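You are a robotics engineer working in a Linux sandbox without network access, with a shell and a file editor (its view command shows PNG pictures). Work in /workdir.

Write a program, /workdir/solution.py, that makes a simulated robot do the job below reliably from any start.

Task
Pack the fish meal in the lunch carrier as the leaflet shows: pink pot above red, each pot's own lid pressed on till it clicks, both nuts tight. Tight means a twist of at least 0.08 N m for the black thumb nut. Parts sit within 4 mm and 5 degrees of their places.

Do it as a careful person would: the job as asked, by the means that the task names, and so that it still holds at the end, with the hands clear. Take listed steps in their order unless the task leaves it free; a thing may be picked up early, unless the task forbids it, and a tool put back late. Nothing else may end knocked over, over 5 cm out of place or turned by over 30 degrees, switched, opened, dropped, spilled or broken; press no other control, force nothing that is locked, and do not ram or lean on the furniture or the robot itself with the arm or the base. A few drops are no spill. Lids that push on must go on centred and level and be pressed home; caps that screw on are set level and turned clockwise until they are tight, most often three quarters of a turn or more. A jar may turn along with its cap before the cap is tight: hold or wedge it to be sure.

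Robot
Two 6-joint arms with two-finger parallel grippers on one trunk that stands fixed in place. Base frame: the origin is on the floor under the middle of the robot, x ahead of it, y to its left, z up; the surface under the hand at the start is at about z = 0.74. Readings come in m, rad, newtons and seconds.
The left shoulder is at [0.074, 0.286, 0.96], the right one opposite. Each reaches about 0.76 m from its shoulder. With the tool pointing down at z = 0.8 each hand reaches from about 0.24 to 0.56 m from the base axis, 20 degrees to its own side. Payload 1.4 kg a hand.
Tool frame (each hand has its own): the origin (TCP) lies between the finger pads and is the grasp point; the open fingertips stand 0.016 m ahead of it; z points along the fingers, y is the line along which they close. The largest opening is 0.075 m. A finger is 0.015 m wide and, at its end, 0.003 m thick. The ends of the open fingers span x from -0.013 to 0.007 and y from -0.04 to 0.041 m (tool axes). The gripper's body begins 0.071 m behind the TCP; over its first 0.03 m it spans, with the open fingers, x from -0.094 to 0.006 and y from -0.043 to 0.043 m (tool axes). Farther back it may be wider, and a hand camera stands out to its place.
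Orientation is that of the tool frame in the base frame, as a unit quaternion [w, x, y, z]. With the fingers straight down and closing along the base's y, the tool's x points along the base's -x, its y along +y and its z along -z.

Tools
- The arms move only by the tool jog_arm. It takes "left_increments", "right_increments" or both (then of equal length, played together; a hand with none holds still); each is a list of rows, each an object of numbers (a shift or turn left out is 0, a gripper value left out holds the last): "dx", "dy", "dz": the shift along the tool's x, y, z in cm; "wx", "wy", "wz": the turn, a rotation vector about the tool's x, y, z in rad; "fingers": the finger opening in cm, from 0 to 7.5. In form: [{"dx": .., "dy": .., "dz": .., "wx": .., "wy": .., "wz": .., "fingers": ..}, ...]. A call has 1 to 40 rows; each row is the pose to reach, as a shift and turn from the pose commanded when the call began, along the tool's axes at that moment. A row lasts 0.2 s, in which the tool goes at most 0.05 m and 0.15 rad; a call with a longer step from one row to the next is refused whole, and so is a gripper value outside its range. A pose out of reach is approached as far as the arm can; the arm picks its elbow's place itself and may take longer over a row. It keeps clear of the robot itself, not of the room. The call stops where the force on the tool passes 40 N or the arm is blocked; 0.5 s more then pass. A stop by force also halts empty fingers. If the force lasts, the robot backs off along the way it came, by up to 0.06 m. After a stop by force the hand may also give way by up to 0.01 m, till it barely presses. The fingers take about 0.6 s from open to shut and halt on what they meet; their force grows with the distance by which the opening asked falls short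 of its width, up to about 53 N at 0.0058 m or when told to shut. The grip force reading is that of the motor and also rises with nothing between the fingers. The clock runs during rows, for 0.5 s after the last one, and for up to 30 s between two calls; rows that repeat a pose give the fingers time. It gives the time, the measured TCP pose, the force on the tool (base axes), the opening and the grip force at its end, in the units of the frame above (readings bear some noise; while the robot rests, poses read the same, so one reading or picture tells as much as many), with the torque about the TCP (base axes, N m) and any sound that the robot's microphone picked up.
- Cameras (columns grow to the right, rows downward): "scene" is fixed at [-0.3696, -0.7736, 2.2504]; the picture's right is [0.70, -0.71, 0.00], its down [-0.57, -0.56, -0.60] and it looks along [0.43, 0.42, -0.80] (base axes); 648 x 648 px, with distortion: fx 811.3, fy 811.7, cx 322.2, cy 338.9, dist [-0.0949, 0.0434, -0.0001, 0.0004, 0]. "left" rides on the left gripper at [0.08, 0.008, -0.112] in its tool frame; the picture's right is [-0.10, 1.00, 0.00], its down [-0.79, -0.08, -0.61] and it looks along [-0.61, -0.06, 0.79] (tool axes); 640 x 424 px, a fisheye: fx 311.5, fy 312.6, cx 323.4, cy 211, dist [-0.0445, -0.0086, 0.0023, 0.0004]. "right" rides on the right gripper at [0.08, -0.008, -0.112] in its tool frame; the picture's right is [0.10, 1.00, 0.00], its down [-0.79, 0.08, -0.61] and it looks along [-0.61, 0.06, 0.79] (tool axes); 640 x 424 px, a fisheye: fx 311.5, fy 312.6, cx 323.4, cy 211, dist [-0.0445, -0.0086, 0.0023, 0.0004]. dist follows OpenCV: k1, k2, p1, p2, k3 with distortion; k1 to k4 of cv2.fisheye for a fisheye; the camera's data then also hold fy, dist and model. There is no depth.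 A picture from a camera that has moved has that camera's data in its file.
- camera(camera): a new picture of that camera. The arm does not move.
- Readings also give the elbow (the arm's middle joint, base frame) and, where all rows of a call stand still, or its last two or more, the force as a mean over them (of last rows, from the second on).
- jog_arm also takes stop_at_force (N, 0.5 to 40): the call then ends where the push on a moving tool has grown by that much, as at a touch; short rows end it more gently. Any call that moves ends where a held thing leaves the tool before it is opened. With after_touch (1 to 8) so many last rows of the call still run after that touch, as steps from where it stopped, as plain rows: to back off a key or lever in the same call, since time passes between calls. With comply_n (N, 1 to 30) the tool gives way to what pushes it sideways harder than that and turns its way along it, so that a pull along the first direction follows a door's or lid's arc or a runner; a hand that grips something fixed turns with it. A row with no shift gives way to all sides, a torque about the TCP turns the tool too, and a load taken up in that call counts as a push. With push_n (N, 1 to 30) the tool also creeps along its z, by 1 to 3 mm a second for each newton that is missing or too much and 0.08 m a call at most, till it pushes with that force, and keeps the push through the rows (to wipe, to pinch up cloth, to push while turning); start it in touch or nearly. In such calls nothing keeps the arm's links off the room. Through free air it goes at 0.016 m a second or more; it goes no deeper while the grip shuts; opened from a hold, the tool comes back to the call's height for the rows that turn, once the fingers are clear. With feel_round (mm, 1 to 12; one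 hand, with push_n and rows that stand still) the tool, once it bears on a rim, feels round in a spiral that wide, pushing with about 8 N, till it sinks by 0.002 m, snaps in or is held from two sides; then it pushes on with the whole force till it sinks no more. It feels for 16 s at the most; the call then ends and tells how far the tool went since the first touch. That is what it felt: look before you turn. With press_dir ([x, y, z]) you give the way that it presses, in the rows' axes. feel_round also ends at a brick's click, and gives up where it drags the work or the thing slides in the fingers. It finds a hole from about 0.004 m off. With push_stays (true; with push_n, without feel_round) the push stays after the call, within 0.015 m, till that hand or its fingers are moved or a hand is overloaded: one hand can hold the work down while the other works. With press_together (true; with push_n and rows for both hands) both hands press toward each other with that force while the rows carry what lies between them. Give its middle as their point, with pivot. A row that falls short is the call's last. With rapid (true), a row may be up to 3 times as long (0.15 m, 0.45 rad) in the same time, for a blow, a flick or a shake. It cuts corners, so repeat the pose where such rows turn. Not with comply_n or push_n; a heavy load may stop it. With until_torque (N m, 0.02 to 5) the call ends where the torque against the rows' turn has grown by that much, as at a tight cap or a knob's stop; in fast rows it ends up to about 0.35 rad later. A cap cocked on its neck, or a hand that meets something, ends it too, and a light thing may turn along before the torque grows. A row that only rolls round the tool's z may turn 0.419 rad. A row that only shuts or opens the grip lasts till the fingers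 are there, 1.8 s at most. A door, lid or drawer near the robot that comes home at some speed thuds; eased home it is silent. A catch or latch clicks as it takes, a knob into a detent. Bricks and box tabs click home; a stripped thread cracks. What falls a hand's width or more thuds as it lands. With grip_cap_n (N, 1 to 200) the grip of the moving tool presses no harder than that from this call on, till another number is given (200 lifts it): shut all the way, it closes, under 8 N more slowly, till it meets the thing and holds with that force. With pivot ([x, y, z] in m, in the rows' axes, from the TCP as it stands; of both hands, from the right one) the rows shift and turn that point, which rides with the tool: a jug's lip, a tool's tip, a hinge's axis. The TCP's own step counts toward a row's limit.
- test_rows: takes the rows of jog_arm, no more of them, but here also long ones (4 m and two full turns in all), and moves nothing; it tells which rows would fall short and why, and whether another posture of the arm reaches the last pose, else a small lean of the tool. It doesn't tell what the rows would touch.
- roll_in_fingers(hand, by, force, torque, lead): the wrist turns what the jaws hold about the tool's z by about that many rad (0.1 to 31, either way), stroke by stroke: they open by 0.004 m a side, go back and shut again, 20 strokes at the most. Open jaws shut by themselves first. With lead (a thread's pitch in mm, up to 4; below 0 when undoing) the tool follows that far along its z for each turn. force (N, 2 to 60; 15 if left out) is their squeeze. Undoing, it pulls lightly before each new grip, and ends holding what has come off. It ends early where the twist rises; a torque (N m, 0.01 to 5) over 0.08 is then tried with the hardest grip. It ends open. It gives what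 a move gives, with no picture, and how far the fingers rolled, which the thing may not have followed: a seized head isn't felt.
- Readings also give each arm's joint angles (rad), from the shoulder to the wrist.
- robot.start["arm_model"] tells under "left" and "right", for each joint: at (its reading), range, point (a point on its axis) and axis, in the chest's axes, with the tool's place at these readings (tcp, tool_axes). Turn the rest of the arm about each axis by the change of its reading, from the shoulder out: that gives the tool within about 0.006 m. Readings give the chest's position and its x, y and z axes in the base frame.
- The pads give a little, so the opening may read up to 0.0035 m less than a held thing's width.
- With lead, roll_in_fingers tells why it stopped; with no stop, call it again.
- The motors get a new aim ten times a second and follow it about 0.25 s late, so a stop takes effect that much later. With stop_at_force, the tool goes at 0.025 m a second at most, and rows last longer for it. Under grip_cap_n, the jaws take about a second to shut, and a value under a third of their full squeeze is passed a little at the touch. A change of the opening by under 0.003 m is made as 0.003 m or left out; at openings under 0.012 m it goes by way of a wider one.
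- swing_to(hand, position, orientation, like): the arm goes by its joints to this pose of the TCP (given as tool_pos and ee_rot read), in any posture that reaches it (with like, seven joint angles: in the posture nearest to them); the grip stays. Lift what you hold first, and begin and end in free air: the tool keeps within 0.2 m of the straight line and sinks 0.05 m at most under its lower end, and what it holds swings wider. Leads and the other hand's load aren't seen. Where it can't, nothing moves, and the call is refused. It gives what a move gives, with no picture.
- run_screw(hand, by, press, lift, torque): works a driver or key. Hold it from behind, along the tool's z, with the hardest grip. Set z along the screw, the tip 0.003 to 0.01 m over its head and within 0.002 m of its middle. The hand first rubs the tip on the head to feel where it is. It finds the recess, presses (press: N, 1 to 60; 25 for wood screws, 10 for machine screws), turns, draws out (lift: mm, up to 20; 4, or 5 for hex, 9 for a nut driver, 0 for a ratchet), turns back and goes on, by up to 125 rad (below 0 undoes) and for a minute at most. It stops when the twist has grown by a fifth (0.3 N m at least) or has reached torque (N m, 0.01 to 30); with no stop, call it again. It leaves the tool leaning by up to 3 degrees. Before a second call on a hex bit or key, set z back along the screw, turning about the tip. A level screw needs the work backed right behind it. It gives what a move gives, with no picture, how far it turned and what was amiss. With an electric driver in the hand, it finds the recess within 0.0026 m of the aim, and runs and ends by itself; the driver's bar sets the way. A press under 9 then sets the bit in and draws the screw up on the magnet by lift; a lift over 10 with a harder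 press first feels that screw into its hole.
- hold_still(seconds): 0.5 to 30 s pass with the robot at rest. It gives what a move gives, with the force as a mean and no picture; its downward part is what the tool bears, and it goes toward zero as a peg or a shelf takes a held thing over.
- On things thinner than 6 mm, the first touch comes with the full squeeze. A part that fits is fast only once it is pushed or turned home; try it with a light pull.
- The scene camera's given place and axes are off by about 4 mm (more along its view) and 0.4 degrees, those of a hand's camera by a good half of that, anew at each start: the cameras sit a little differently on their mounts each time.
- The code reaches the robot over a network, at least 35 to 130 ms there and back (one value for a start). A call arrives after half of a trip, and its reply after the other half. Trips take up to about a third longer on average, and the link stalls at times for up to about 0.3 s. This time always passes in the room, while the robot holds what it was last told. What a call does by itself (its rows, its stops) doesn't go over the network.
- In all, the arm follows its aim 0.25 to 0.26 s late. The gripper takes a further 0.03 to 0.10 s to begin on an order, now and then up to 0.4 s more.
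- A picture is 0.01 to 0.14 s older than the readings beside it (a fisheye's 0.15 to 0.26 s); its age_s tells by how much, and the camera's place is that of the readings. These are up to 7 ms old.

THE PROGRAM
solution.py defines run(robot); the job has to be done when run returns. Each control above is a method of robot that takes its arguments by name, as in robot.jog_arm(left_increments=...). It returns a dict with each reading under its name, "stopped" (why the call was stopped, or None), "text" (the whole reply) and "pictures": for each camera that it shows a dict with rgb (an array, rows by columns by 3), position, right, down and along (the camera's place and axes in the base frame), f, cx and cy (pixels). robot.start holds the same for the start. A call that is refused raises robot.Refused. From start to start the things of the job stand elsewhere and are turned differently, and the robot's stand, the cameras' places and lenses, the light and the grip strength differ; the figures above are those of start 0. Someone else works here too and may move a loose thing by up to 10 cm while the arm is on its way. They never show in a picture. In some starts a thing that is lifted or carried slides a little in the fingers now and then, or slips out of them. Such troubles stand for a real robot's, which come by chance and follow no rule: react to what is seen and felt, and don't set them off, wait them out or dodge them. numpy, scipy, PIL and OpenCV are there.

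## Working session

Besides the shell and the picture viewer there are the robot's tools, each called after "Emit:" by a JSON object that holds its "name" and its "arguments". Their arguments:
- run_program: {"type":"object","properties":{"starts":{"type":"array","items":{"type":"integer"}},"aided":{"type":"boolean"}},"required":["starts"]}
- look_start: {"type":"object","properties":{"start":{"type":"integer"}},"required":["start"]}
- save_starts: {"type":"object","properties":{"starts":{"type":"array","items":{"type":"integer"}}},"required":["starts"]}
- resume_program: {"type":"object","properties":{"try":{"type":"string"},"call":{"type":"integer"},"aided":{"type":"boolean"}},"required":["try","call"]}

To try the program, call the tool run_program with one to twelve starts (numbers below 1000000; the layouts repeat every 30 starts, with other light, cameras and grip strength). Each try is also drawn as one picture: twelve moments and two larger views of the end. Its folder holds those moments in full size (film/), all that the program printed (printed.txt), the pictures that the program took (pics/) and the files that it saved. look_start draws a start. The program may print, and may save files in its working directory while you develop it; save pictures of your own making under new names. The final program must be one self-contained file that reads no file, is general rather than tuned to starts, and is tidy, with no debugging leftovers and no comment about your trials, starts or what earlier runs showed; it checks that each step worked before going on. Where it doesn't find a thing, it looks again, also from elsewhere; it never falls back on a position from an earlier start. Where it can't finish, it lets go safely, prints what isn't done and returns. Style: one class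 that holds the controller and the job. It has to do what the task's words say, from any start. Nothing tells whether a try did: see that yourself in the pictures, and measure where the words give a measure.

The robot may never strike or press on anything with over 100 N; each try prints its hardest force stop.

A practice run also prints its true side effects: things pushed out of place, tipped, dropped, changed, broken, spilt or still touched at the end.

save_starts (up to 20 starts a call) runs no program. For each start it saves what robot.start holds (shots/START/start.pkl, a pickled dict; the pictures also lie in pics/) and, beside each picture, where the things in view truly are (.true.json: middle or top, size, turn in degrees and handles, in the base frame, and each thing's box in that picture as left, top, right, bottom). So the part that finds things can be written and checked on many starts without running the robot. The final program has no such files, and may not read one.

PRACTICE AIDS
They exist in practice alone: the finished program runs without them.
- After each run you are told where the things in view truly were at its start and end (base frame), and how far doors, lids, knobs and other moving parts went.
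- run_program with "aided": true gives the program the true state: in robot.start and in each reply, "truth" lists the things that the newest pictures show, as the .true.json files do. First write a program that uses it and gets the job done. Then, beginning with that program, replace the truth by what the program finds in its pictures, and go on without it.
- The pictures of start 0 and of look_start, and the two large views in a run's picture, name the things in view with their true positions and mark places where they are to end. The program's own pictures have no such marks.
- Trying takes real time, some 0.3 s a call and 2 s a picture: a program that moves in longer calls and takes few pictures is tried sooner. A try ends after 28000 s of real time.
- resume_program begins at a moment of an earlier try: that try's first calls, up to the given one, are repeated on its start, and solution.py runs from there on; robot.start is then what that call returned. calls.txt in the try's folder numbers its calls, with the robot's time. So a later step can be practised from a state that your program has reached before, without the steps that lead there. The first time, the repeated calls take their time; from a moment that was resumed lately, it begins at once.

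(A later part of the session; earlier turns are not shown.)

```bash
cd /workdir; cat parts/d_find.py parts/e_reach.py
```

```text
# ---------------------------------------------------------------- calibrating and finding

def mount_from_fingers(hand, pictures, opening):
    """Where the camera sits on the tool, from where it sees the open fingers."""
    lightest = np.percentile([p["rgb"] for p in pictures], 75, axis=0).astype(np.uint8)
    view = new_view({**pictures[0], "rgb": lightest}, camera_mount(hand), [])
    paths = [(np.array(FINGER_OUTLINE) * MM + (0, opening / 2, 0)) * (1, side, 1) for side in (1, -1)]
    fingers = SimpleNamespace(pose=np.eye(4), shape=shape([], (0, 0), 0, 0))
    fingers.shape.edges = [pair for path in paths for pair in zip(path, path[1:])]
    fit = new_fit([view], [fingers], [(spread(2.5, 2.5, 0.1, 0.1), [(view, np.eye(6))])])
    search(fit, 0, [view])
    for reach in (1.5, 1.0, 0.7):
        polish(fit, reach)
    return view.pose


def matched_rays(views):
    """For each two views, the rays to the features that both show."""
    sift, features = cv2.SIFT_create(1200, contrastThreshold=0.012, enable_precise_upscale=True), []
    for view in views:
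        mask = cv2.erode(view.mask, np.ones((9, 9)))
        mask[290:] = 0
        points, marks = sift.detectAndCompute(cv2.cvtColor(view.rgb, cv2.COLOR_RGB2GRAY), mask)
        if len(points) > 2:
            rays = to_rays(view, np.array([p.pt for p in points]))
            features.append((view, rays, np.sqrt(marks / marks.sum(1, keepdims=True))))
    pairs = []
    for (a, rays_a, marks_a), (b, rays_b, marks_b) in combinations(features, 2):
        unlike = 1 - marks_a @ marks_b.T
        best, (first, second) = unlike.argmin(1), np.sort(unlike, axis=1)[:, :2].T
        good = (unlike.argmin(0)[best] == np.arange(len(best))) & (first < 0.55 * second)
        pairs.append((a, b, rays_a[good], rays_b[best[good]]))
    return pairs


def epipolar_equations(a, b, rays_a, rays_b, tolerance):
    """Normal equations for the twist of view a against view b that makes their rays meet."""
    u, v = rays_a @ a.pose[:3, :3].T, rays_b @ b.pose[:3, :3].T
    base = a.pose[:3, 3] - b.pose[:3, 3]
    normal = np.cross(u, v)
    scale = np.sqrt((np.cross(base, u) ** 2 + np.cross(base, v) ** 2).sum(1)) + 1e-9
    miss = normal @ base / scale
    normal = normal - np.outer(normal @ base, base) / (base @ base)
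    rows = np.c_[normal, np.cross(a.pose[:3, 3], normal) + np.cross(u, np.cross(v, base))] / scale[:, None]
    weight = 1 / (2 * tolerance * (1 + (miss / tolerance) ** 2)) ** 2
    return a, b, rows.T @ (rows * weight[:, None]), -rows.T @ (weight * miss)


CELL = 1.5 * MM


def seen_from_above(views, box, level):
    """The views' mean edges and mean colours on a level plane; rows run along y, columns along x."""
    x, y = np.meshgrid(*[low + CELL * np.arange(4 * int((high - low) / CELL / 4)) for low, high in (box[:2], box[2:])])
    coarse = cv2.resize(np.dstack([x, y, np.full_like(x, level)]), None, fx=0.25, fy=0.25)
    total, edges, colours = 1e-9, 0, 0
    for view in views:
        pixels = cv2.resize(to_pixels(view, coarse).astype(np.float32), x.shape[::-1])
        weight = sample(view.mask, pixels, cv2.INTER_NEAREST)[..., None] / np.float32(
            ((x - view.pose[0, 3]) ** 2 + (y - view.pose[1, 3]) ** 2 + 0.05)[..., None])
        flat = sample(view.rgb, pixels)
        total, edges, colours = total + weight, edges + weight * edge_field(flat), colours + weight * flat
    return np.float32(edges / (total + 3)), np.uint8(colours / total)


def rim_template(kind, yaw):
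    """The edge field of a part's plainest rim."""
    form = SHAPES[kind]
    x, y = np.meshgrid(*[np.arange(-58, 59) * CELL] * 2)
    if kind == "handle":
        along, across = x * np.cos(yaw) + y * np.sin(yaw), y * np.cos(yaw) - x * np.sin(yaw)
        sides, ends = np.abs(across) - form.radius, np.abs(along) - 0.083
        miss, angle = np.maximum(sides, ends), yaw + np.pi / 2 * (sides > ends)
    else:
        miss, angle = np.hypot(x, y) - form.radius, np.arctan2(y, x)
    weight = np.exp(-0.5 * (miss / (1.7 * MM)) ** 2)
    return np.float32(np.dstack([np.cos(2 * angle), np.sin(2 * angle)]) * (weight / weight.sum())[..., None])


def colour_of(thing, views, things):
    """Names the colour of a thing's top."""
    ring = np.exp(1j * np.arange(12) * np.pi / 6) * 0.6 * thing.shape.radius
    points = apply(thing.pose, np.c_[ring.real, ring.imag, np.full(12, thing.shape.level)])
    colours, drums = [np.empty((0, 3))], drums_of(things)
    for view in views:
        pixels = to_pixels(view, points)[None]
        seen = sample(view.mask, pixels, cv2.INTER_NEAREST)[0] > 0
        colours.append(sample(view.smooth, pixels)[0, seen & ~hidden(points, view.pose[:3, 3], drums)])
    colours = np.concatenate(colours)
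    if not len(colours):
        return None
    hue, saturation, value = cv2.cvtColor(np.float32([[np.median(colours, axis=0) / 255]]), cv2.COLOR_RGB2HSV)[0, 0]
    if value < 0.4 and saturation < 0.3:
        return "black"
    miss = {name: abs(saturation * np.exp(1j * (hue - h) * DEG) - s) for name, (h, s) in TINTS.items()}
    return min(miss, key=miss.get)


def refine(things, views, scenery, sigma):
    """Moves some things as one body to where the views show them."""
    fit = new_fit(views, things, [block(sigma, *things)], scenery)
    search(fit, 0, views)
    for reach in (1.5, 1.0):
        polish(fit, reach)


def candidates(kind, views, box, foot):
    """The likeliest poses of a part that stands at some height inside a box (x, x, y, y)."""
    box = np.add(box, (-0.07, 0.07, -0.07, 0.07))
    edges = seen_from_above(views, box, foot + SHAPES[kind].level)[0]
    best, yaws = np.full(edges.shape[:2], -np.inf, np.float32), np.zeros(edges.shape[:2])
    for yaw in np.arange(0, 180 if kind == "handle" else 1, 3) * DEG:
        template = rim_template(kind, yaw)
        votes = sum(cv2.filter2D(edges[..., i], -1, template[..., i]) for i in (0, 1))
        yaws[votes > best], best = yaw, np.maximum(best, votes)
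    peaks = sorted(np.argwhere(best == cv2.dilate(best, np.ones((15, 15)))), key=lambda peak: -best[tuple(peak)])
    return [upright((box[0] + column * CELL, box[2] + row * CELL, foot), yaws[row, column])
            for row, column in peaks[:60]]


def turn_to_fit(thing, views):
    """Turns a frame or tier so that its rods or ears lie on the pictures' edges."""
    drums = thing.shape.drums
    ears = SimpleNamespace(shape=shape(drums[np.abs(drums[:, 0]) > 0.05], (0, 0), 0, 0))
    scores = {}
    for yaw in np.arange(0, 180, 2) * DEG:
        ears.pose = thing.pose = upright(thing.pose[:3, 3], yaw)
        lines = [outline(ears, view, drums_of([thing])) for view in views]
        scores[yaw] = sum(edge_match(line, line.view.edges[1]).sum() for line in lines if line)
    thing.pose = upright(thing.pose[:3, 3], max(scores, key=scores.get))


def nearest_views(views, pose, count):
    """The views that show a place best."""
    def distance(view):
        shown = sample(view.mask, to_pixels(view, pose[None, None, :3, 3]), cv2.INTER_NEAREST)[0, 0]
        return np.linalg.norm(view.pose[:3, 3] - pose[:3, 3]) + (not shown)
    return sorted(views, key=distance)[:count]


def detect(wanted, views, box, known):
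    """Finds the wanted parts (kind, colour) inside a box, clear of the known things."""
    wanted, chosen = list(wanted), []
    for kinds in (("frame", "rice tier", "cup tier", "cover", "handle"), ("pot", "lid"), ("nut",)):
        found, around = [], known + chosen
        for kind in sorted(set(kinds) & {kind for kind, _ in wanted}):
            poses = candidates(kind, views, box, TABLE if kind == "frame" else TRAY)
            things = [new_thing(kind, pose) for pose in poses]
            things = [t for t in things if all(room_between(t, other) > -0.012 for other in around)]
            for thing in things[:4 + 2 * sum(k == kind for k, _ in wanted)]:
                near = nearest_views(views, thing.pose, 5)
                refine([thing], near, around, spread(2, 2.5, 0.3, 1.5))
                if kind in ("frame", "rice tier", "cup tier"):
                    turn_to_fit(thing, near)
                    refine([thing], near, around, spread(1, 1, 0.3, 1.5))
                if thing.shape.radius < 0.03 and thing.shape.round:
                    thing = new_thing(kind, thing.pose, colour_of(thing, near, around))
                found.append((support(thing, near, around + [thing]), thing))
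        for score, thing in sorted(found, key=lambda entry: -entry[0]):
            clear = all(room_between(thing, other) > -0.005 for other in known + chosen)
            if score > 0.25 and clear and (thing.kind, thing.colour) in wanted:
                wanted.remove((thing.kind, thing.colour))
                chosen.append(thing)
    return chosen


def find_trays(views):
    """The corners of the two trays: rectangles that are greener just inside than just outside."""
    box = (0.1, 0.86, -0.66, 0.66)
    colours = np.log(seen_from_above(views, box, TRAY + 0.005)[1] + np.float32(8))
    green = colours[..., 1] - colours[..., 0]
    green = np.clip(green - np.median(green), 0, 0.3)
    x, y = np.meshgrid(*[np.arange(-140, 141) * CELL] * 2)
    best, yaws, trays = np.zeros_like(green), np.zeros_like(green), []
    for yaw in np.arange(-15, 16) * DEG:
        outside = np.maximum(np.abs(x * np.cos(yaw) + y * np.sin(yaw)) - TRAY_SIZE[0] / 2,
                             np.abs(y * np.cos(yaw) - x * np.sin(yaw)) - TRAY_SIZE[1] / 2)
        template = np.float32(-np.sign(outside) * (np.abs(outside) < 0.01))
        votes = cv2.filter2D(green, -1, template, borderType=cv2.BORDER_CONSTANT)
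        yaws[votes > best], best = yaw, np.maximum(best, votes)
    for _ in range(2):
        row, column = np.unravel_index(best.argmax(), best.shape)
        middle = box[0] + column * CELL, box[2] + row * CELL
        trays.append(cv2.boxPoints((middle, TRAY_SIZE, yaws[row, column] / DEG)))
        best[max(row - 230, 0):row + 230] = 0
    return trays


def depth_in(trays, pose):
    """How far inside a tray's edge a place is; below 0 beside the trays."""
    return max((cv2.pointPolygonTest(tray, tuple(pose[:2, 3]), True) for tray in trays), default=-1.0)


def rims_of(trays):
    """The trays' rims as lying cylinders."""
    rows = [np.empty((0, 10))]
    for tray in trays:
        corners = tray + 0.025 * (tray.mean(0) - tray)
        for start, run in zip(corners, np.roll(corners, -1, 0) - corners):
            length = np.linalg.norm(run)
            rows.append([[*start, TRAY + 0.003, *run / length, 0, length, 0.004, 0, False]])
    return np.concatenate(rows)


def camera_pose(arm, q):
    return placed(arm, q) @ screw(arm.fix[9:]) @ arm.mount


def calibrate(arms, views, things, pairs, tolerances):
    """Settles each arm's errors (joint angles, foot, camera mount) so that all its views agree."""
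    blocks = []
    for arm in arms:
        members = []
        for view in views:
            if view.arm is arm:
                tool, twists = forward(arm.hand, view.q + arm.fix[:6])
                mount = about(tool[:3, 3]) @ np.kron(np.eye(2), tool[:3, :3])
                members.append((view, np.c_[twists, np.eye(6)[:, :3], mount]))
        blocks.append((np.r_[JOINT_ERROR, 0.01, 0.01, 0.005, spread(0.5, 0.5, 0.25, 0.25)], members))
    blocks += [(JOINT_PLAY, [(view, forward(view.arm.hand, view.q)[1])]) for view in views]
    blocks += [block(spread(5, 1.5, 0.3, 3), thing) for thing in things]
    fit = new_fit(views, things, blocks)
    known = np.concatenate([arm.fix for arm in arms] + [view.play for view in views])
    fit.values[:len(known)] = known
    for tolerance in tolerances:
        polish(fit, 1.5, [epipolar_equations(*pair, tolerance) for pair in pairs])
        for arm, part in zip(arms, fit.parts):
            arm.fix = fit.values[part].copy()
        for view, part in zip(views, fit.parts[len(arms):]):
            view.play = fit.values[part].copy()
            view.pose = camera_pose(view.arm, view.q + view.play)


def locate(views, group, target, held, tool, scenery):
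    """Settles a group of things and a held one in the first view's frame; a second view sees them from aside."""
    blocks = [block(spread(3, 2, 0.4, 2 if group[0].seat else 0.5), *group)] if group else []
    blocks += [block(spread(0.6, 0.6, 0.3, 0.5) if t.seat else spread(2.5, 1.5, 2 if t.shape.round else 0.5, 2), t)
               for t in group]
    sought = [0] * bool(group)
    if held:
        slip = (2.5, 0.7, 2.5, 0.7, 2.5, 0.7) if held.shape.round else (3, 1, 3, 2.5, 2, 3)
        sought.append(len(blocks))
        blocks.append((np.multiply(slip, np.repeat([MM, DEG], 3)),
                       [(held, about(apply(tool, PAD)) @ np.kron(np.eye(2), tool[:3, :3]))]))
    blocks += [block(spread(3, 3, 0.6, 0.6), view) for view in views[1:]]
    fit = new_fit(views, group + [held] * bool(held), blocks, scenery)
    for index in sought:
        search(fit, index, views[:1])
    if views[1:]:
        for index in [len(blocks) - 1] + sought:
            search(fit, index, views)
    if target and not target.seat:
        search(fit, 1 + group.index(target), views)
    for reach in (1.5, 1.0, 0.7, 0.7):
        polish(fit, reach)


# ---------------------------------------------------------------- grips and ways

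def handling(hand, tips, opening, parting, squeeze, width, entry=0, hover=30, pitch=22, pitches=range(-15, 58, 6)):
    """In mm, N and degrees: the fingertips' height on the part, the openings before, after and while holding
    it, how far it sinks after meeting the carrier, the gap for a first look, and the best pitch of the hand."""
    return SimpleNamespace(hand=hand, tips=tips * MM, opening=opening * MM, parting=parting * MM, squeeze=squeeze,
                           width=width * MM, entry=entry * MM, hover=hover * MM, pitch=pitch * DEG,
                           pitches=np.array(pitches) * DEG)


HANDLING = {
    "frame": handling(None, 155, 30, 30, 200, 5.5, pitch=26, pitches=(14, 26, 38)),
    "rice tier": handling("left", 31.5, 18, 14, 200, 2.6, 36.5, 50, 22, (8, 15, 22, 29, 36, 43)),
    "cup tier": handling("left", 30.5, 18, 14, 200, 2.6, 36.5, 50, 22, (8, 15, 22, 29, 36, 43)),
    "pot": handling("right", 17, 62, 55, 12, 46.5, hover=52),
    "lid": handling("right", 1.5, 68, 60, 12, 52.7),
    "cover": handling("left", 9.5, 40, 36, 25, 23.2, hover=50, pitch=15),
    "handle": handling("right", 36, 36, 30, 200, 13.2, hover=20, pitch=-5, pitches=(-15, -5, 5, 15)),
    "nut": handling("right", 3, 42, 33, 20, 25, hover=20, pitch=12),
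}
PAD, TIPS, SLEEVE = np.array([[1, 0, 16], [4, 0, 16], [-2, 0, 7]]) * MM


def grip_at(height, pitch):
    """The tool's pose with its pads on the z axis and its tips at this height."""
    return shift(z=height + 5 * MM * abs(np.sin(pitch))) @ pointing(0, pitch) @ pose_of(-PAD)


def grips_of(kind):
    """Yields the ways to hold a part: a cost, and the tool's pose in the part's axes."""
    how, spots = HANDLING[kind], [np.eye(4)]
    if kind == "frame":
        spots = [shift(ROD_X) @ turn(2, heading * DEG) for heading in range(0, 360, 15)]
    elif "tier" in kind:
        spots = [turn(2, heading * DEG) @ shift(y=y) for y in (-0.0595, 0.0595) for heading in range(-40, 41, 10)]
    for spot, pitch in product(spots, how.pitches):
        cost = abs(pitch - how.pitch) / (20 * DEG)
        if kind == "handle":
            for lean in range(-36, 37, 9):
                yield cost + abs(lean) / 30, shift(z=how.tips) @ pointing(0, pitch, lean * DEG) @ pose_of(-SLEEVE)
        else:
            yield cost, spot @ grip_at(how.tips, pitch)
        if kind == "nut":
            yield cost + 1.5, shift(-0.002) @ grip_at(how.tips + 0.005, pitch)


def lattice(corners):
    """Points on the faces of a block with eight corners."""
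    corners = np.reshape(corners, (2, 2, 2, 3))
    for axis in range(3):
        first, last = corners.take(0, axis), corners.take(1, axis)
        corners = np.linspace(first, last, int(np.linalg.norm(last - first, axis=-1).max() / 0.008) + 2, axis=axis)
    outer = np.ones(corners.shape[:3], bool)
    outer[1:-1, 1:-1, 1:-1] = False
    return corners[outer]


# The gripper's rail, its motor, the camera and the camera's bracket.
HAND_BODY = np.concatenate([lattice(np.array(list(product(*box))) * MM) for box in (
    ((-94, 6), (-43, 43), (-100, -71)), ((-72, -16), (-28, 28), (-190, -100)),
    ((72, 102), (-20, 20), (-138, -108)), ((-16, 80), (-15, 15), (-160, -140)))])


def hand_points(opening):
    fingers = [finger_corners(opening, side)[:, [0, 1, 3, 2]] for side in (1, -1)]
    return np.concatenate([HAND_BODY] + [lattice(finger[i:i + 2]) for finger in fingers for i in range(3)])


def foot_points(thing):
    """Points round the lower rims of a thing, in its own axes."""
    angles = np.arange(32) * np.pi / 16
    circle = np.c_[np.cos(angles), np.sin(angles), 0 * angles]
    return np.concatenate([row[:3] + row[7] * circle for row in thing.shape.drums])


def clearance(pose, points, drums):
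    """The least distance from a hand's points to the drums, the table and the robot's body, up to 2 cm."""
    points = apply(pose, points)
    trunk = np.maximum(points[:, 0] - 0.165, points[:, 2] - 0.85).min()
    room = min(0.02, trunk, points[:len(HAND_BODY), 2].min() - TRAY - 0.003)
    ends = np.stack([drums[:, :3], drums[:, :3] + drums[:, 3:6] * drums[:, 6:7]])
    low, high = ends.min(0) - drums[:, 7:8] - 0.02, ends.max(0) + drums[:, 7:8] + 0.02
    for i in np.flatnonzero(((low < points.max(0)) & (high > points.min(0))).all(1)):
        near = points[((points > low[i]) & (points < high[i])).all(1)]
        room = distances(near, drums[i:i + 1]).min(initial=room)
    return room


def strain(arm, pose, lift, points, drums):
    """What it costs to bring a hand down to a pose from a lift above it: joints near their stops, little room."""
    ease = min(slack(arm, pose), slack(arm, shift(z=lift) @ pose))
    room = clearance(pose, points, drums) if ease > 0.12 else 0
    if room < MM:
        return np.inf
    return max(3.5 - 10 * ease, 0) ** 2 + max(3 - room / 0.004, 0) ** 2 + 0.3 * angles_for(arm, pose)[5] ** 2


def headroom(points, drums, floor):
    """How far the points have to rise to pass well over the drums and a floor."""
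    middle, lying = drums[:, :3] + drums[:, 3:6] * drums[:, 6:7] / 2, np.abs(drums[:, 5]) < 0.5
    radius = np.where(lying, drums[:, 6] / 2, drums[:, 7])
    top = middle[:, 2] + np.where(lying, drums[:, 7], drums[:, 6] / 2)
    near = np.hypot(points[:, :1] - middle[:, 0], points[:, 1:2] - middle[:, 1]) < radius + 0.015
    return (np.where(near, top + 0.02, floor).max(1, initial=floor) - points[:, 2]).max()


def between(a, b, step):
    """Poses on the straight line from a (left out) to b, at most a step apart."""
    run, spin = b[:3, 3] - a[:3, 3], rotvec(b @ inverse(a))
    count = int(max(np.linalg.norm(run), np.linalg.norm(spin) / 4) / step) + 1
    return [pose_of(a[:3, 3] + share * run, Rotation.from_rotvec(share * spin).as_matrix() @ a[:3, :3])
            for share in np.arange(1, count + 1) / count]


def azimuth_of(arm, pose):
    x, y, _ = pose[:3, 3] - shoulder(arm.hand)
    return np.arctan2(y, x)


def arc(arm, a, b, height):
    """Poses at one height that swing round the shoulder from over a to over b and keep a load upright."""
    def polar(pose):
        azimuth = azimuth_of(arm, pose)
        heading = azimuth + wrap(np.arctan2(-pose[0, 1], pose[1, 1]) - azimuth)
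        tilt = rotvec(turn(2, -heading) @ pose @ turn(1, np.pi))
        return np.array([apart(pose, pose_of(shoulder(arm.hand))), azimuth, heading, *tilt])

    start, end = polar(a), polar(b)
    count = int(max(apart(a, b) / 0.025, np.abs(end - start)[2:].max() / 0.11)) + 2
    return [upright([*shoulder(arm.hand)[:2], height], azimuth) @ shift(radius) @ turn(2, heading - azimuth)
            @ screw(np.array([0, 0, 0, *tilt])) @ turn(1, np.pi)
            for radius, azimuth, heading, *tilt in np.linspace(start, end, count)]


def within_reach(arm, pose):
    """The pose, or the nearest one toward or away from the shoulder that the arm takes with ease."""
    azimuth = azimuth_of(arm, pose)
    for pull in sorted(np.arange(-40, 21) * 0.005, key=abs):
        moved = shift(pull * np.cos(azimuth), pull * np.sin(azimuth)) @ pose
        if slack(arm, moved) > 0.1:
            return moved
    raise RuntimeError("a pose on the way is out of reach")


# ---------------------------------------------------------------- places in the carrier

def new_seat(base, offset, mouth=0.0):
    """A place on another part (or on the table, with no base); what guides a part in stands a mouth higher."""
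    return SimpleNamespace(base=base, offset=offset, mouth=mouth)


def seat_pose(seat):
    mouth = (seat.base.pose if seat.base else np.eye(4)) @ seat.offset @ shift(z=seat.mouth)
    return upright(mouth[:3, 3] - seat.mouth * UP, yaw_of(mouth))


def rod_seat(frame, height, x=0.0):
    return new_seat(frame, shift(x, 0, height), ROD_TOP - height)


def side_miss(thing, seat):
    """How far, as seen from above, a part's holes or its foot are from being over its place."""
    points = np.array([[x, 0, HANDLING[thing.kind].entry] for x in ((0,) if thing.shape.round else (-ROD_X, ROD_X))])
    return np.linalg.norm((apply(thing.pose, points) - apply(seat_pose(seat), points))[:, :2], axis=1).max()


def height_over(thing, seat):
    return thing.pose[2, 3] - seat_pose(seat)[2, 3]


def seated(thing, seat):
    rocking = thing.shape.radius * np.sin(tilt_of(inverse(seat.base.pose) @ thing.pose))
    return side_miss(thing, seat) < 3 * MM and height_over(thing, seat) + rocking / 2 < 3 * MM
```

```bash
cd /workdir; sed -n 1,330p parts/f_job.py
```

```text
# ---------------------------------------------------------------- the controller and the job

WORKTOP = (0.17, 0.82, -0.62, 0.62)
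# For the left hand, mirrored for the right: x, y, z, and heading, pitch and lean in degrees.
LOOKOUTS = ((0.32, 0.32, 0.98, 0, 0, 0), (0.29, 0.33, 0.95, -80, 5, 10), (0.42, 0.38, 0.92, -55, 25, 0),
            (0.42, 0.33, 0.93, 5, 18, 0), (0.36, 0.32, 0.89, -20, 38, 0), (0.34, 0.22, 0.98, 65, 8, -12),
            (0.33, 0.13, 1.0, 5, 14, 10), (0.33, 0.15, 0.99, -45, 15, -10))
WATCH = (-0.06, 0.265, 0.985, -20, 13, 0)
CARRIER_X, CARRIER_YAW = 0.34, -47 * DEG
FIRST_TIER, HANDLE_LEVEL, LOOSE_NUT, TIGHT_NUT, THREAD = 0.008, 0.167, 0.178, 0.1715, 0.001
SEEN = 0.3
AWKWARD = 4.5
ATTEMPTS = 7


def lookout(arm, row):
    x, y, z, heading, pitch, lean = row
    side = SIDE[arm.hand]
    return shift(x, side * y, z) @ pointing(side * heading * DEG, pitch * DEG, side * lean * DEG)


class LunchPacker:
    """Drives both arms and packs the carrier. A step that goes wrong raises RuntimeError and is tried again."""

    def __init__(self, robot):
        self.robot = robot
        self.troubles = (RuntimeError, robot.Refused)
        self.arms = {hand: SimpleNamespace(hand=hand, fix=np.zeros(15), mount=camera_mount(hand), trim=np.zeros(6),
                                           load=(0.0, PAD), held=None, grasp=None) for hand in SIDE}
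        self.things, self.stack, self.trays, self.clicked = [], [], [], False
        self.undone = [f"{colour} {kind}" if colour else kind for kind, colour in PARTS]
        self.note(robot.start)
        for arm in self.arms.values():
            arm.sent, arm.aim, self.active = arm.q, self.tool(arm), arm

    # -------- the arms

    def note(self, reading):
        for hand, arm in self.arms.items():
            axes = Rotation.from_quat(np.roll(reading[f"{hand}_ee_rot"], -1)).as_matrix()
            q = backward(hand, pose_of(reading[f"{hand}_tool_pos"], axes))
            arm.q = np.delete(reading[f"{hand}_joint angles"], 2) if q is None else q
            arm.width = reading[f"{hand}_gripper_width"]

    def call(self, control, **arguments):
        reply = getattr(self.robot, control)(**arguments)
        self.clicked |= any(sound in reply["text"] for sound in ("snap", "click"))
        if "left_tool_pos" in reply:
            self.note(reply)
        return reply

    def other(self, arm):
        return self.arms["left" if arm.hand == "right" else "right"]

    def tool(self, arm):
        return placed(arm, arm.q)

    def take_over(self, arm):
        """Commands the pose that the arm is in, so that later rows start from a known command."""
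        arm.sent, arm.aim, arm.trim = arm.q, self.tool(arm), np.zeros(6)
        pose = forward(arm.hand, arm.sent)[0]
        self.call("swing_to", hand=arm.hand, position=pose[:3, 3].tolist(),
                  orientation=np.roll(Rotation.from_matrix(pose[:3, :3]).as_quat(), 1).tolist())

    def command(self, arm, pose):
        """The joint command under which the soft joints come to a pose and bear the arm's load there."""
        q = angles_for(arm, pose)
        if q is None:
            raise RuntimeError("a pose is out of reach")
        tool, twists = forward(arm.hand, q)
        force = arm.load[0] * UP
        return q + arm.trim + twists.T @ np.r_[force, np.cross(apply(tool, arm.load[1]), force)] / JOINT_STIFFNESS

    def rows(self, arm, commands, **fingers):
        """Joint commands as the arguments of jog_arm."""
        origin = inverse(forward(arm.hand, arm.sent)[0])
        steps = [origin @ forward(arm.hand, q)[0] for q in commands]
        names = ("dx", "dy", "dz", "wx", "wy", "wz")
        return {f"{arm.hand}_increments": [dict(zip(names, np.r_[100 * step[:3, 3], rotvec(step)].tolist()), **fingers)
                                           for step in steps]}

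    def play(self, arm, commands, fingers=None, **options):
        reply = self.call("jog_arm", **self.rows(arm, commands, **fingers or {}), **options)
        arm.sent = commands[-1]
        if reply["stopped"] or "out of reach" in reply["text"]:
            raise RuntimeError(reply["stopped"] or "the arm fell short of a pose")

    def move(self, arm, *poses, step=0.03):
        """Goes through poses on straight lines."""
        way, commands = [arm.aim], [arm.sent]
        for pose in poses:
            way += between(way[-1], pose, step)
        for q in [self.command(arm, pose) for pose in way[1:]]:
            count = len(between(forward(arm.hand, commands[-1])[0], forward(arm.hand, q)[0], 0.034))
            commands.extend(np.linspace(commands[-1], q, count + 1)[1:])
        arm.aim = way[-1]
        for first in range(1, len(commands), 40):
            self.play(arm, commands[first:first + 40])

    def set_fingers(self, arm, opening, squeeze=200):
        self.play(arm, [arm.sent] * 2, {"fingers": 100 * opening}, grip_cap_n=squeeze)

    def correct(self, arm, pose):
        """Trims the command by part of what the joints lack to a pose."""
        q = angles_for(arm, pose)
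        if q is not None:
            arm.trim = np.clip(arm.trim + 0.6 * (q - arm.q), -0.04, 0.04)

    def home_in(self, arm, pose, tolerance=0.6 * MM):
        """Goes to a pose and trims until the readings agree with it. Gives the distance that is left."""
        for remaining in range(6, -1, -1):
            self.move(arm, pose, step=0.015)
            error = self.tool(arm)[:3, 3] - pose[:3, 3]
            twist = np.linalg.norm(rotvec(self.tool(arm) @ inverse(pose)))
            if not remaining or max(np.linalg.norm(error * (1, 1, 0.5)), twist / 12) < tolerance:
                return np.linalg.norm(error)
            self.correct(arm, pose)

    def steer(self, arm, goal, step):
        """Goes up or down in short moves, keeping to the line. Tells whether nothing held the hand back."""
        for pose in between(arm.aim, goal, step):
            self.move(arm, pose)
            lag = self.tool(arm)[2, 3] - pose[2, 3]
            if lag > 0.011:
                return False
            self.correct(arm, shift(z=lag) @ pose)
        return True

    def route(self, arm, start, goal, held, grasp):
        """A way from pose to pose: up, over everything and down. A load stays as low as it can."""
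        points, floor = hand_points(arm.width)[::3], 0.80
        height = min(max(start[2, 3], goal[2, 3]), 0.97)
        if held:
            points, height = np.r_[points, apply(grasp, foot_points(held))], min(start[2, 3], goal[2, 3])
            floor = TRAY + 0.014 if held.kind == "frame" else floor
        drums = drums_of([thing for thing in self.things if thing is not held])
        way = [within_reach(arm, pose) for pose in arc(arm, start, goal, height)]
        for _ in range(2):
            rises = [max(headroom(apply(pose, points), drums, floor), 0) for pose in way]
            way = [within_reach(arm, shift(z=max(rises[max(i - 1, 0):i + 2])) @ pose) for i, pose in enumerate(way)]
        first, last = (max(pair, key=lambda pose: pose[2, 3]) for pair in ((start, way[0]), (goal, way[-1])))
        return [first, first, *way[1:-1], last, last, goal, goal]

    def travel(self, arm, goal):
        self.move(arm, *self.route(arm, arm.aim, goal, arm.held, arm.grasp))

    def reachable(self, arm, thing, plan):
        """Asks the robot whether the arm gets to a part and on to its seat, past the trunk and the other arm."""
        try:
            commands = []
            for way in (self.route(arm, arm.aim, plan.pose, None, None),
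                        self.route(arm, plan.pose, plan.end, thing, inverse(plan.grip))):
                steps = [self.command(arm, pose) for a, b in zip(way, way[1:]) for pose in between(a, b, 0.02)]
                commands += steps[::len(steps) // 18 + 1] + steps[-1:]
            return "every row is in reach" in self.call("test_rows", **self.rows(arm, commands))["text"]
        except self.troubles:
            return False

    def stand_by(self, arm):
        """Takes a hand out of the other's way, to where its camera watches the carrier."""
        pose = lookout(arm, LOOKOUTS[0])
        if self.stack:
            pose = within_reach(arm, shift(*self.stack[0].pose[:2, 3]) @ lookout(arm, WATCH))
        if np.linalg.norm(pose - arm.aim) > 0.02:
            arm.trim = np.zeros(6)
            self.travel(arm, pose)
            self.set_fingers(arm, 0.014)

    # -------- the eyes

    def shoot(self, arm):
        picture = self.call("camera", camera=arm.hand)["pictures"][arm.hand]
        return picture, arm.q, [(self.tool(each), each.width) for each in self.arms.values()]

    def view(self, arm, shot=None):
        picture, q, hands = shot or self.shoot(arm)
        view = new_view(picture, camera_pose(arm, q), hands)
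        view.arm, view.q, view.play = arm, q, np.zeros(6)
        return view

    def survey(self, arm, variant):
        """Pictures of this hand's half of the table from all round; each variant looks from elsewhere."""
        shots = []
        self.travel(arm, lookout(arm, LOOKOUTS[0]))
        self.set_fingers(arm, 0.075)
        for row in LOOKOUTS:
            pose = lookout(arm, np.add(row, np.multiply(variant % 3, (0.01, 0.03, 0, 8, 0, 0))))
            self.travel(arm, within_reach(arm, pose))
            shots.append(self.shoot(arm))
        return shots

    def explore(self, attempt):
        """Calibrates both arms on their own pictures and finds the trays and all parts."""
        arms, views = list(self.arms.values()), []
        for arm in arms:
            self.take_over(arm)
        for hand in SIDE:
            arm = self.use(hand)
            shots = self.survey(arm, attempt)
            arm.mount = mount_from_fingers(hand, [shot[0] for shot in shots], arm.width)
            views += [self.view(arm, shot) for shot in shots]
        pairs = matched_rays(views)
        calibrate(arms, views, [], pairs, np.maximum(0.04 * 0.7 ** np.arange(14), 0.0012))
        things, self.trays = detect(PARTS, views, WORKTOP, []), find_trays(views)
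        if len(things) < len(PARTS) / 2:
            raise RuntimeError("the parts are not to be seen")
        offset = np.median([thing.pose[2, 3] - self.floor_at(thing.pose) for thing in things])
        for arm in arms:
            arm.fix[8] -= offset
        for view in views:
            view.pose = shift(z=-offset) @ view.pose
        for thing in things:
            thing.pose = upright([*thing.pose[:2, 3], self.floor_at(thing.pose)], yaw_of(thing.pose))
        calibrate(arms, views, things, pairs, [0.0012] * 5)
        for arm in arms:
            arm.aim = placed(arm, arm.sent)
        self.things, self.trays = things, find_trays(views)
        return things

    def floor_at(self, pose):
        return TRAY if depth_in(self.trays, pose) > 0 else TABLE

    def loose(self):
        return [thing for thing in self.things if not thing.seat]

    def restack(self):
        """Sets the packed parts back where their seats have them."""
        frame = self.stack[0]
        frame.pose = upright(frame.pose[:3, 3], yaw_of(frame.pose))
        for thing in self.stack[1:]:
            thing.pose = thing.seat.base.pose @ thing.seat.offset

    def look(self, arm, target=None):
        """Measures a target, what stands with it and what the hand holds. Tells how well the target shows."""
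        views, group, held = [self.view(arm)], [], arm.held
        if target and self.stack and apart(target.pose, self.stack[0].pose) < 0.085:
            views.append(self.view(self.other(arm)))
            self.restack()
            group = self.stack + [target] * (not target.seat)
        elif target:
            near = sorted(self.loose(), key=lambda thing: apart(thing.pose, target.pose))[:4]
            group = [t for t in near if t is not held and apart(t.pose, target.pose) < 0.13]
        if held:
            if held.shape.round:
                arm.grasp[:3, :3] = arm.grip[:3, :3].T
            held.pose = self.tool(arm) @ arm.grasp
        scenery = [thing for thing in self.things if thing not in group and thing is not held]
        locate(views, group, target, held, self.tool(arm), scenery)
        if held:
            arm.grasp = inverse(self.tool(arm)) @ held.pose
        return support(target or held, views, self.things)

    def confirm(self, arm, target):
        if self.look(arm, target) < SEEN:
            (self.stack[0] if target.seat else target).lost = True
            raise RuntimeError(f"the {target.name} is not where it was")

    def find_again(self, arm, variant):
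        """Surveys one half of the table anew and finds what has moved or has not been seen yet."""
        views = [self.view(arm, shot) for shot in self.survey(arm, variant)]
        if self.stack and self.stack[0].lost:
            self.find_carrier(views)
        for thing in self.loose():
            if not thing.lost and thing.pose[1, 3] * SIDE[arm.hand] > 0:
                near, others = nearest_views(views, thing.pose, 5), [t for t in self.things if t is not thing]
                refine([thing], near, others, spread(2, 2, 0.3, 1.5))
                thing.lost = support(thing, near, self.things) < SEEN
        known, wanted = [thing for thing in self.things if thing.seat or not thing.lost], list(PARTS)
        for thing in known:
            wanted.remove((thing.kind, thing.colour))
        for found in detect(wanted, views, WORKTOP, known):
            thing = next((t for t in self.loose() if t.lost and t.name == found.name), None)
            if thing:
                thing.pose, thing.lost = found.pose, False
            else:
                self.things.append(found)

    def find_carrier(self, views):
        frame = self.stack[0]
        top = [thing for thing in self.stack if thing.shape.radius > 0.05][-1]
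        (x, y), yaw, guesses = frame.pose[:2, 3], yaw_of(frame.pose), []
        for pose in candidates(top.kind, views, (x - 0.13, x + 0.13, y - 0.13, y + 0.13), top.pose[2, 3])[:4]:
            frame.pose, near = upright([*pose[:2, 3], TABLE]), nearest_views(views, pose, 5)
            turn_to_fit(frame, near)
            frame.pose = upright(frame.pose[:3, 3], yaw + wrap(yaw_of(frame.pose) - yaw, np.pi))
            self.restack()
            refine(self.stack, near, self.loose(), spread(3, 2, 0.3, 2))
            guesses.append((support(top, near, self.things), frame.pose))
        score, frame.pose = max(guesses, key=lambda guess: guess[0])
        frame.lost = score < SEEN
        self.restack()

    # -------- picking and placing

    def plan(self, arm, thing, seats, obstacles):
        """The best way for a hand to take a part to one of some seats, or None."""
        how, here = HANDLING[thing.kind], upright(thing.pose[:3, 3], yaw_of(thing.pose))
        drums = np.r_[drums_of([t for t in obstacles if t is not thing]), rims_of(self.trays)]
        spins = [turn(2, angle * DEG) for angle in range(0, 360, 10 if thing.shape.round else 180)]
        taking, leaving = hand_points(how.opening), hand_points(how.parting)

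        def rise(seat):
            return max(seat.mouth - how.entry, 0) + how.hover if seat.base else 0.02

        options, best = [], np.inf
        for price, grip in sorted(grips_of(thing.kind), key=lambda entry: entry[0]):
            if price > best + 1:
                break
            takes = [(strain(arm, here @ spin @ grip, 0.04, taking, drums), spin) for spin in spins]
            takes = [take for take in takes if take[0] < np.inf]
            if not takes:
                continue
            leaves = [(strain(arm, seat_pose(seat) @ spin @ grip, rise(seat), leaving, drums), spin, seat)
                      for seat in seats for spin in spins]
            rest, end, seat = min(leaves, key=lambda leave: leave[0])
            for first, spin in takes * bool(rest < np.inf):
                best = min(best, price + first + rest)
                options.append(SimpleNamespace(
                    cost=price + first + rest, hand=arm.hand, grip=spin @ grip, pose=here @ spin @ grip,
                    end=shift(z=rise(seat)) @ seat_pose(seat) @ end @ grip,
                    seat=new_seat(seat.base, seat.offset @ end @ inverse(spin), seat.mouth)))
        options.sort(key=lambda option: option.cost)
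        return next((option for option in options[:25] if self.reachable(arm, thing, option)), None)

    def holds(self, arm, thing):
        return arm.width > MM and abs(arm.width - HANDLING[thing.kind].width) < 3.5 * MM

    def pick(self, arm, thing, grip):
```

```bash
cd /workdir; sed -n 331,660p parts/f_job.py
```

```text
        how = HANDLING[thing.kind]
        depth = thing.shape.height - how.tips

        def above(height):
            return upright(thing.pose[:3, 3] + height * UP, yaw_of(thing.pose)) @ grip

        arm.trim = np.zeros(6)
        self.travel(arm, within_reach(arm, above(depth + 0.04)))
        self.set_fingers(arm, how.opening)
        self.confirm(arm, thing)
        self.home_in(arm, above(depth + 0.008), 1.5 * MM)
        self.confirm(arm, thing)
        if not self.steer(arm, above(0), 0.006) or self.home_in(arm, above(0), MM) > 4 * MM:
            raise RuntimeError(f"the fingers don't get down round the {thing.name}")
        self.confirm(arm, thing)
        self.set_fingers(arm, 0, how.squeeze)
        if not self.holds(arm, thing):
            raise RuntimeError(f"the fingers missed the {thing.name}")
        arm.held, arm.grip, arm.grasp = thing, grip, inverse(self.tool(arm)) @ thing.pose
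        arm.origin = new_seat(None, upright(thing.pose[:3, 3], yaw_of(thing.pose)))
        arm.load = thing.shape.weight, arm.grasp[:3, 3]
        self.move(arm, shift(z=0.02) @ arm.aim, shift(z=0.02) @ arm.aim, step=0.008)
        if not self.holds(arm, thing) or self.look(arm) < SEEN:
            raise RuntimeError(f"the {thing.name} is not in the fingers as it should be")

    def over(self, arm, seat, height):
        """The tool's pose that has the held part at a height over its seat."""
        return shift(z=height) @ seat_pose(seat) @ inverse(arm.grasp)

    def set_down(self, arm, seat):
        self.travel(arm, self.over(arm, seat, 0.02))
        self.look(arm)
        self.home_in(arm, self.over(arm, seat, 0.01), 1.5 * MM)
        self.steer(arm, self.over(arm, seat, -0.009), 0.004)
        thing = self.let_go(arm)
        thing.pose = upright([*thing.pose[:2, 3], seat.offset[2, 3]], yaw_of(thing.pose))
        self.confirm(arm, thing)

    def insert(self, arm, seat):
        """Lines the held part up over its seat by sight, lowers it and sees that it went in."""
        thing, how = arm.held, HANDLING[arm.held.kind]
        entry = seat.mouth - how.entry
        self.travel(arm, self.over(arm, seat, entry + how.hover))
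        self.confirm(arm, seat.base)
        for _ in range(4):
            for gap in (0.012, 0.007, 0.004, 0.004, 0.004, 0.004):
                self.home_in(arm, self.over(arm, seat, entry + gap), max(0.5 * MM, gap / 10))
                self.confirm(arm, seat.base)
                if gap < 0.005 and side_miss(thing, seat) < 0.6 * MM:
                    break
            down = shift(z=-height_over(thing, seat) - 0.009) @ self.over(arm, seat, height_over(thing, seat))
            if self.steer(arm, shift(z=entry + 0.002) @ down, 0.002):
                self.steer(arm, down, 0.008 if entry > 0.03 else 0.003)
            self.confirm(arm, seat.base)
            if seated(thing, seat):
                return
            self.steer(arm, self.over(arm, seat, entry + 0.014), 0.01)
            self.confirm(arm, seat.base)
        raise RuntimeError(f"the {thing.name} does not go in")

    def let_go(self, arm):
        """Stops bearing on a part that stands by itself, opens the fingers and lifts them clear of it."""
        thing, how = arm.held, HANDLING[arm.held.kind]
        arm.load = 0.0, PAD
        self.move(arm, shift(z=MM) @ self.tool(arm))
        thing.pose, arm.held = self.tool(arm) @ arm.grasp, None
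        self.set_fingers(arm, how.parting)
        self.steer(arm, shift(z=thing.shape.height - how.tips + 0.02) @ arm.aim, 0.008)
        return thing

    def free_seats(self, arm, thing):
        """Flat, empty places within easy reach."""
        spots, others = [], [other for other in self.things if other is not thing]
        for x, y in product(np.arange(0.32, 0.5, 0.015), SIDE[arm.hand] * np.arange(0.04, 0.55, 0.015)):
            pose = upright((x, y, self.floor_at(shift(x, y))), yaw_of(thing.pose))
            depth, reach = depth_in(self.trays, pose), apart(pose, pose_of(shoulder(arm.hand)))
            if depth > -0.08 and abs(depth) > thing.shape.radius + 0.02 and reach < 0.48:
                room = min(room_between(new_thing(thing.kind, pose), other) for other in others)
                if room > 0.015:
                    spots.append((apart(pose, thing.pose) / 10 - min(room, 0.04), pose))
        return [new_seat(None, pose) for _, pose in sorted(spots, key=lambda spot: spot[0])[:12:2]]

    def make_room(self, arm, thing, limit):
        """Moves a part to a better place, or first what stands in its way, if that costs less than a limit."""
        seats = self.free_seats(arm, thing)
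        plan = seats and self.plan(arm, thing, seats, self.things)
        alone = seats and self.plan(arm, thing, seats, self.stack)
        if alone and (not plan or plan.cost > max(alone.cost + 2, AWKWARD)):
            points = hand_points(HANDLING[thing.kind].opening)
            other = min((other for other in self.loose() if other is not thing),
                        key=lambda other: clearance(alone.pose, points, drums_of([other])))
            seats = self.free_seats(arm, other)
            clearing = seats and not other.moved and self.plan(arm, other, seats, self.things)
            if clearing and (not plan or clearing.cost < plan.cost):
                thing, plan = other, clearing
        if not plan or plan.cost > limit:
            return False
        self.pick(arm, thing, plan.grip)
        self.set_down(arm, plan.seat)
        thing.moved = True
        return True

    def recover(self, arm):
        """Frees a hand after a step went wrong: it puts back what it holds, or opens and rises."""
        thing = arm.held
        self.take_over(arm)
        if thing and self.holds(arm, thing):
            self.set_down(arm, arm.origin)
            return
        if thing:
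            thing.lost = True
        arm.held, arm.load = None, (0.0, PAD)
        self.set_fingers(arm, min(arm.width + 0.008, 0.075))
        self.move(arm, within_reach(arm, shift(z=0.04) @ arm.aim), step=0.015)

    def persist(self, step, *arguments):
        """Repeats a step until it gives a result."""
        for attempt in range(ATTEMPTS):
            try:
                result = step(attempt, *arguments)
                if result:
                    return result
            except self.troubles as trouble:
                print(f"Trying again: {trouble}")
                self.free_hand()
        raise RuntimeError("a step keeps going wrong")

    def free_hand(self):
        for _ in range(3):
            try:
                return self.recover(self.active)
            except self.troubles as trouble:
                print(f"While freeing the {self.active.hand} hand: {trouble}")
        raise RuntimeError(f"the {self.active.hand} hand can't be freed")

    def use(self, hand):
        """Gives the work to one hand while the other stands by."""
        arm = self.arms[hand]
        self.active = self.other(arm)
        self.stand_by(self.active)
        self.active = arm
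        return arm

    def part(self, kind, colour, hand, attempt):
        """The loose part of this sort that is nearest to the hand's shoulder, looked for again if need be."""
        def choice():
            matching = [t for t in self.loose() if (t.kind, t.colour) == (kind, colour)]
            return min(matching, key=lambda t: apart(t.pose, pose_of(shoulder(hand))), default=None)

        for side in sorted(SIDE, key=lambda side: side != hand) + [None]:
            if choice() and not any(thing.lost for thing in self.stack + [choice()]):
                return choice()
            if side:
                self.find_again(self.use(side), attempt)
        raise RuntimeError(f"the {kind} or the carrier is not to be found")

    # -------- the steps

    def stand_frame(self, attempt):
        """Stands the frame between the trays, where both hands reach over its rods."""
        frame = self.part("frame", None, "left", attempt)
        others = [thing for thing in self.things if thing is not frame]

        def crowding(spot):
            room = min(room_between(new_thing("frame", spot), other) for other in others)
            return (10 * max(depth_in(self.trays, spot) + 0.09, 0.025 - room, 0)
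                    + apart(spot, shift(CARRIER_X)))

        spot = min((upright((CARRIER_X + x, y, TABLE), CARRIER_YAW)
                    for x, y in product((0, 0.02, 0.04), np.arange(-12, 13) * 0.01)), key=crowding)
        if apart(frame.pose, spot) < 0.02 and abs(wrap(yaw_of(frame.pose) - CARRIER_YAW, np.pi)) < 10 * DEG:
            frame.seat = new_seat(None, frame.pose)
            self.stack.append(frame)
            return frame
        plans = [self.plan(arm, frame, [new_seat(None, spot)], self.things) for arm in self.arms.values()]
        if not any(plans):
            raise RuntimeError("no grip reaches the frame")
        plan = min(filter(None, plans), key=lambda plan: plan.cost)
        arm = self.use(plan.hand)
        self.pick(arm, frame, plan.grip)
        self.set_down(arm, plan.seat)
        return None

    def fit_part(self, attempt, kind, colour, seat):
        hand = HANDLING[kind].hand
        thing = self.part(kind, colour, hand, attempt)
        arm = self.use(hand)
        plan = self.plan(arm, thing, [seat], self.things)
        if not plan or plan.cost > AWKWARD and not thing.moved:
            if self.make_room(arm, thing, plan.cost - 1 if plan else np.inf):
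                return None
        if not plan:
            raise RuntimeError(f"no grip reaches the {thing.name}")
        self.pick(arm, thing, plan.grip)
        self.insert(arm, plan.seat)
        self.let_go(arm)
        self.confirm(arm, thing)
        if not seated(thing, plan.seat):
            raise RuntimeError(f"the {thing.name} does not sit in its place")
        thing.seat = plan.seat
        self.stack.append(thing)
        return thing

    def press_lid(self, attempt, lid):
        """Presses on a lid's middle with the shut fingertips, ever harder, until it clicks."""
        arm = self.use("right")
        axes = (upright(UP, yaw_of(lid.pose)) @ arm.grip)[:3, :3]

        def over(gap):
            return pose_of(lid.pose[:3, 3] + (lid.shape.height + gap) * UP, axes) @ pose_of(-TIPS)

        self.move(arm, over(0.02))
        self.set_fingers(arm, 0)
        self.confirm(arm, lid)
        self.home_in(arm, over(0.004))
        self.steer(arm, over(-0.005), 0.003)
        self.clicked = False
        for force in range(4, 35, 3):
            arm.load = -force, TIPS
            self.move(arm, arm.aim, arm.aim)
            if self.clicked:
                break
        arm.load = 0.0, PAD
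        self.move(arm, over(0), over(0.02), step=0.01)
        return self.clicked

    def plan_strokes(self, nut):
        """The hand, its pitch and the headings of the easiest wide clockwise stroke round a nut."""
        how, options = HANDLING["nut"], []
        points, drums = hand_points(how.parting), drums_of([thing for thing in self.things if thing is not nut])
        for arm, pitch in product(self.arms.values(), np.arange(0, 25, 6) * DEG):
            headings = azimuth_of(arm, nut.pose) + np.arange(120, -121, -15) * DEG
            costs = [strain(arm, upright(nut.pose[:3, 3], heading) @ grip_at(how.tips, pitch), 0.03, points, drums)
                     for heading in headings]
            for first, last in combinations(range(len(headings)), 2):
                if 4 <= last - first <= 8:
                    cost = max(costs[first:last + 1]) + pitch / (12 * DEG) + 0.8 * (first - last)
                    options.append((cost, arm.hand, pitch, headings[first:last + 1]))
        cost, *strokes = min(options, key=lambda option: option[0])
        if cost == np.inf:
            raise RuntimeError("no hand gets round the nut")
        return strokes

    def tighten_nut(self, attempt, nut):
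        """Turns a nut down its rod, stroke by stroke, until it holds the wrist back."""
        hand, pitch, sweep = self.plan_strokes(nut)
        arm, how, lags = self.use(hand), HANDLING["nut"], []
        turns = (sweep[0] - sweep[-1]) / (2 * np.pi)

        def at(heading, height=0.0):
            return upright(nut.pose[:3, 3] + height * UP, heading) @ grip_at(how.tips, pitch)

        self.travel(arm, at(sweep[0], 0.03))
        self.set_fingers(arm, how.parting)
        self.confirm(arm, nut)
        self.home_in(arm, at(sweep[0], 0.016), MM)
        self.steer(arm, at(sweep[0]), 0.005)
        for stroke in range(int(10 / turns)):
            arm.trim = np.zeros(6)
            if stroke % 3 == 0:
                self.confirm(arm, nut)
            self.move(arm, at(sweep[0]))
            self.set_fingers(arm, 0, 12)
            if not self.holds(arm, nut):
                raise RuntimeError("the fingers missed the nut")
            for headings in np.array_split(sweep[1:], len(sweep) // 2):
                self.move(arm, *[at(heading, -0.002 * (stroke < 3)) for heading in headings])
                lags.append((arm.q[5] - arm.sent[5]) * JOINT_STIFFNESS[5] * SIDE[hand])
                tight = sum(lag > np.median(lags) + 0.09 for lag in lags[-3:]) > 1
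                if tight:
                    break
            self.set_fingers(arm, how.parting)
            if tight:
                self.steer(arm, shift(z=0.03) @ arm.aim, 0.008)
                return True
            nut.seat.offset[2, 3] = max(nut.seat.offset[2, 3] - turns * THREAD, TIGHT_NUT)
            nut.pose[2, 3] = seat_pose(nut.seat)[2, 3]
            self.move(arm, *map(at, sweep[::-1]))
        raise RuntimeError("the nut does not get tight")

    def add(self, kind, colour, seat, fasten=None):
        thing = self.persist(self.fit_part, kind, colour, seat)
        if fasten:
            self.persist(fasten, thing)
        self.undone.remove(thing.name)
        return thing

    def pack(self):
        """The leaflet's steps, in its order."""
        frame = self.persist(self.stand_frame)
        self.undone.remove("frame")
        self.add("rice tier", None, rod_seat(frame, FIRST_TIER))
        # Each pair of pots is laid out from here, so the second stands over the first: pink over red.
        corner = pose_of(shoulder("right"))
        for level, colours in ((1, ("yellow", "red")), (2, ("green", "pink"))):
            tier = self.add("cup tier", None, rod_seat(frame, FIRST_TIER + level * TIER_STEP))
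            rings = [new_seat(tier, shift(0, y, NEST), 0.007) for y in (RING_Y, -RING_Y)]
            rings.sort(key=lambda ring: -apart(seat_pose(ring), corner))
            pots = [self.add("pot", colour, ring) for colour, ring in zip(colours, rings)]
            for pot in pots[::-1]:
                self.add("lid", pot.colour, new_seat(pot, shift(z=0.026), 0.006), self.press_lid)
        self.add("cover", None, new_seat(tier, shift(z=TIER_STEP), NEST))
        self.add("handle", None, rod_seat(frame, HANDLE_LEVEL))
        for x in (ROD_X, -ROD_X):
            self.add("nut", "black", rod_seat(frame, LOOSE_NUT, x), self.tighten_nut)

    def work(self):
        try:
            self.persist(self.explore)
            self.pack()
        except self.troubles as trouble:
            print(f"Stopped: {trouble}")
        for arm in self.arms.values():
            try:
                self.travel(arm, lookout(arm, LOOKOUTS[0]))
            except self.troubles as trouble:
                print(f"The {arm.hand} hand stays where it is: {trouble}")
        print(f"Not done: {', '.join(self.undone)}" if self.undone else "The lunch carrier is packed.")


def run(robot):
    LunchPacker(robot).work()
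```

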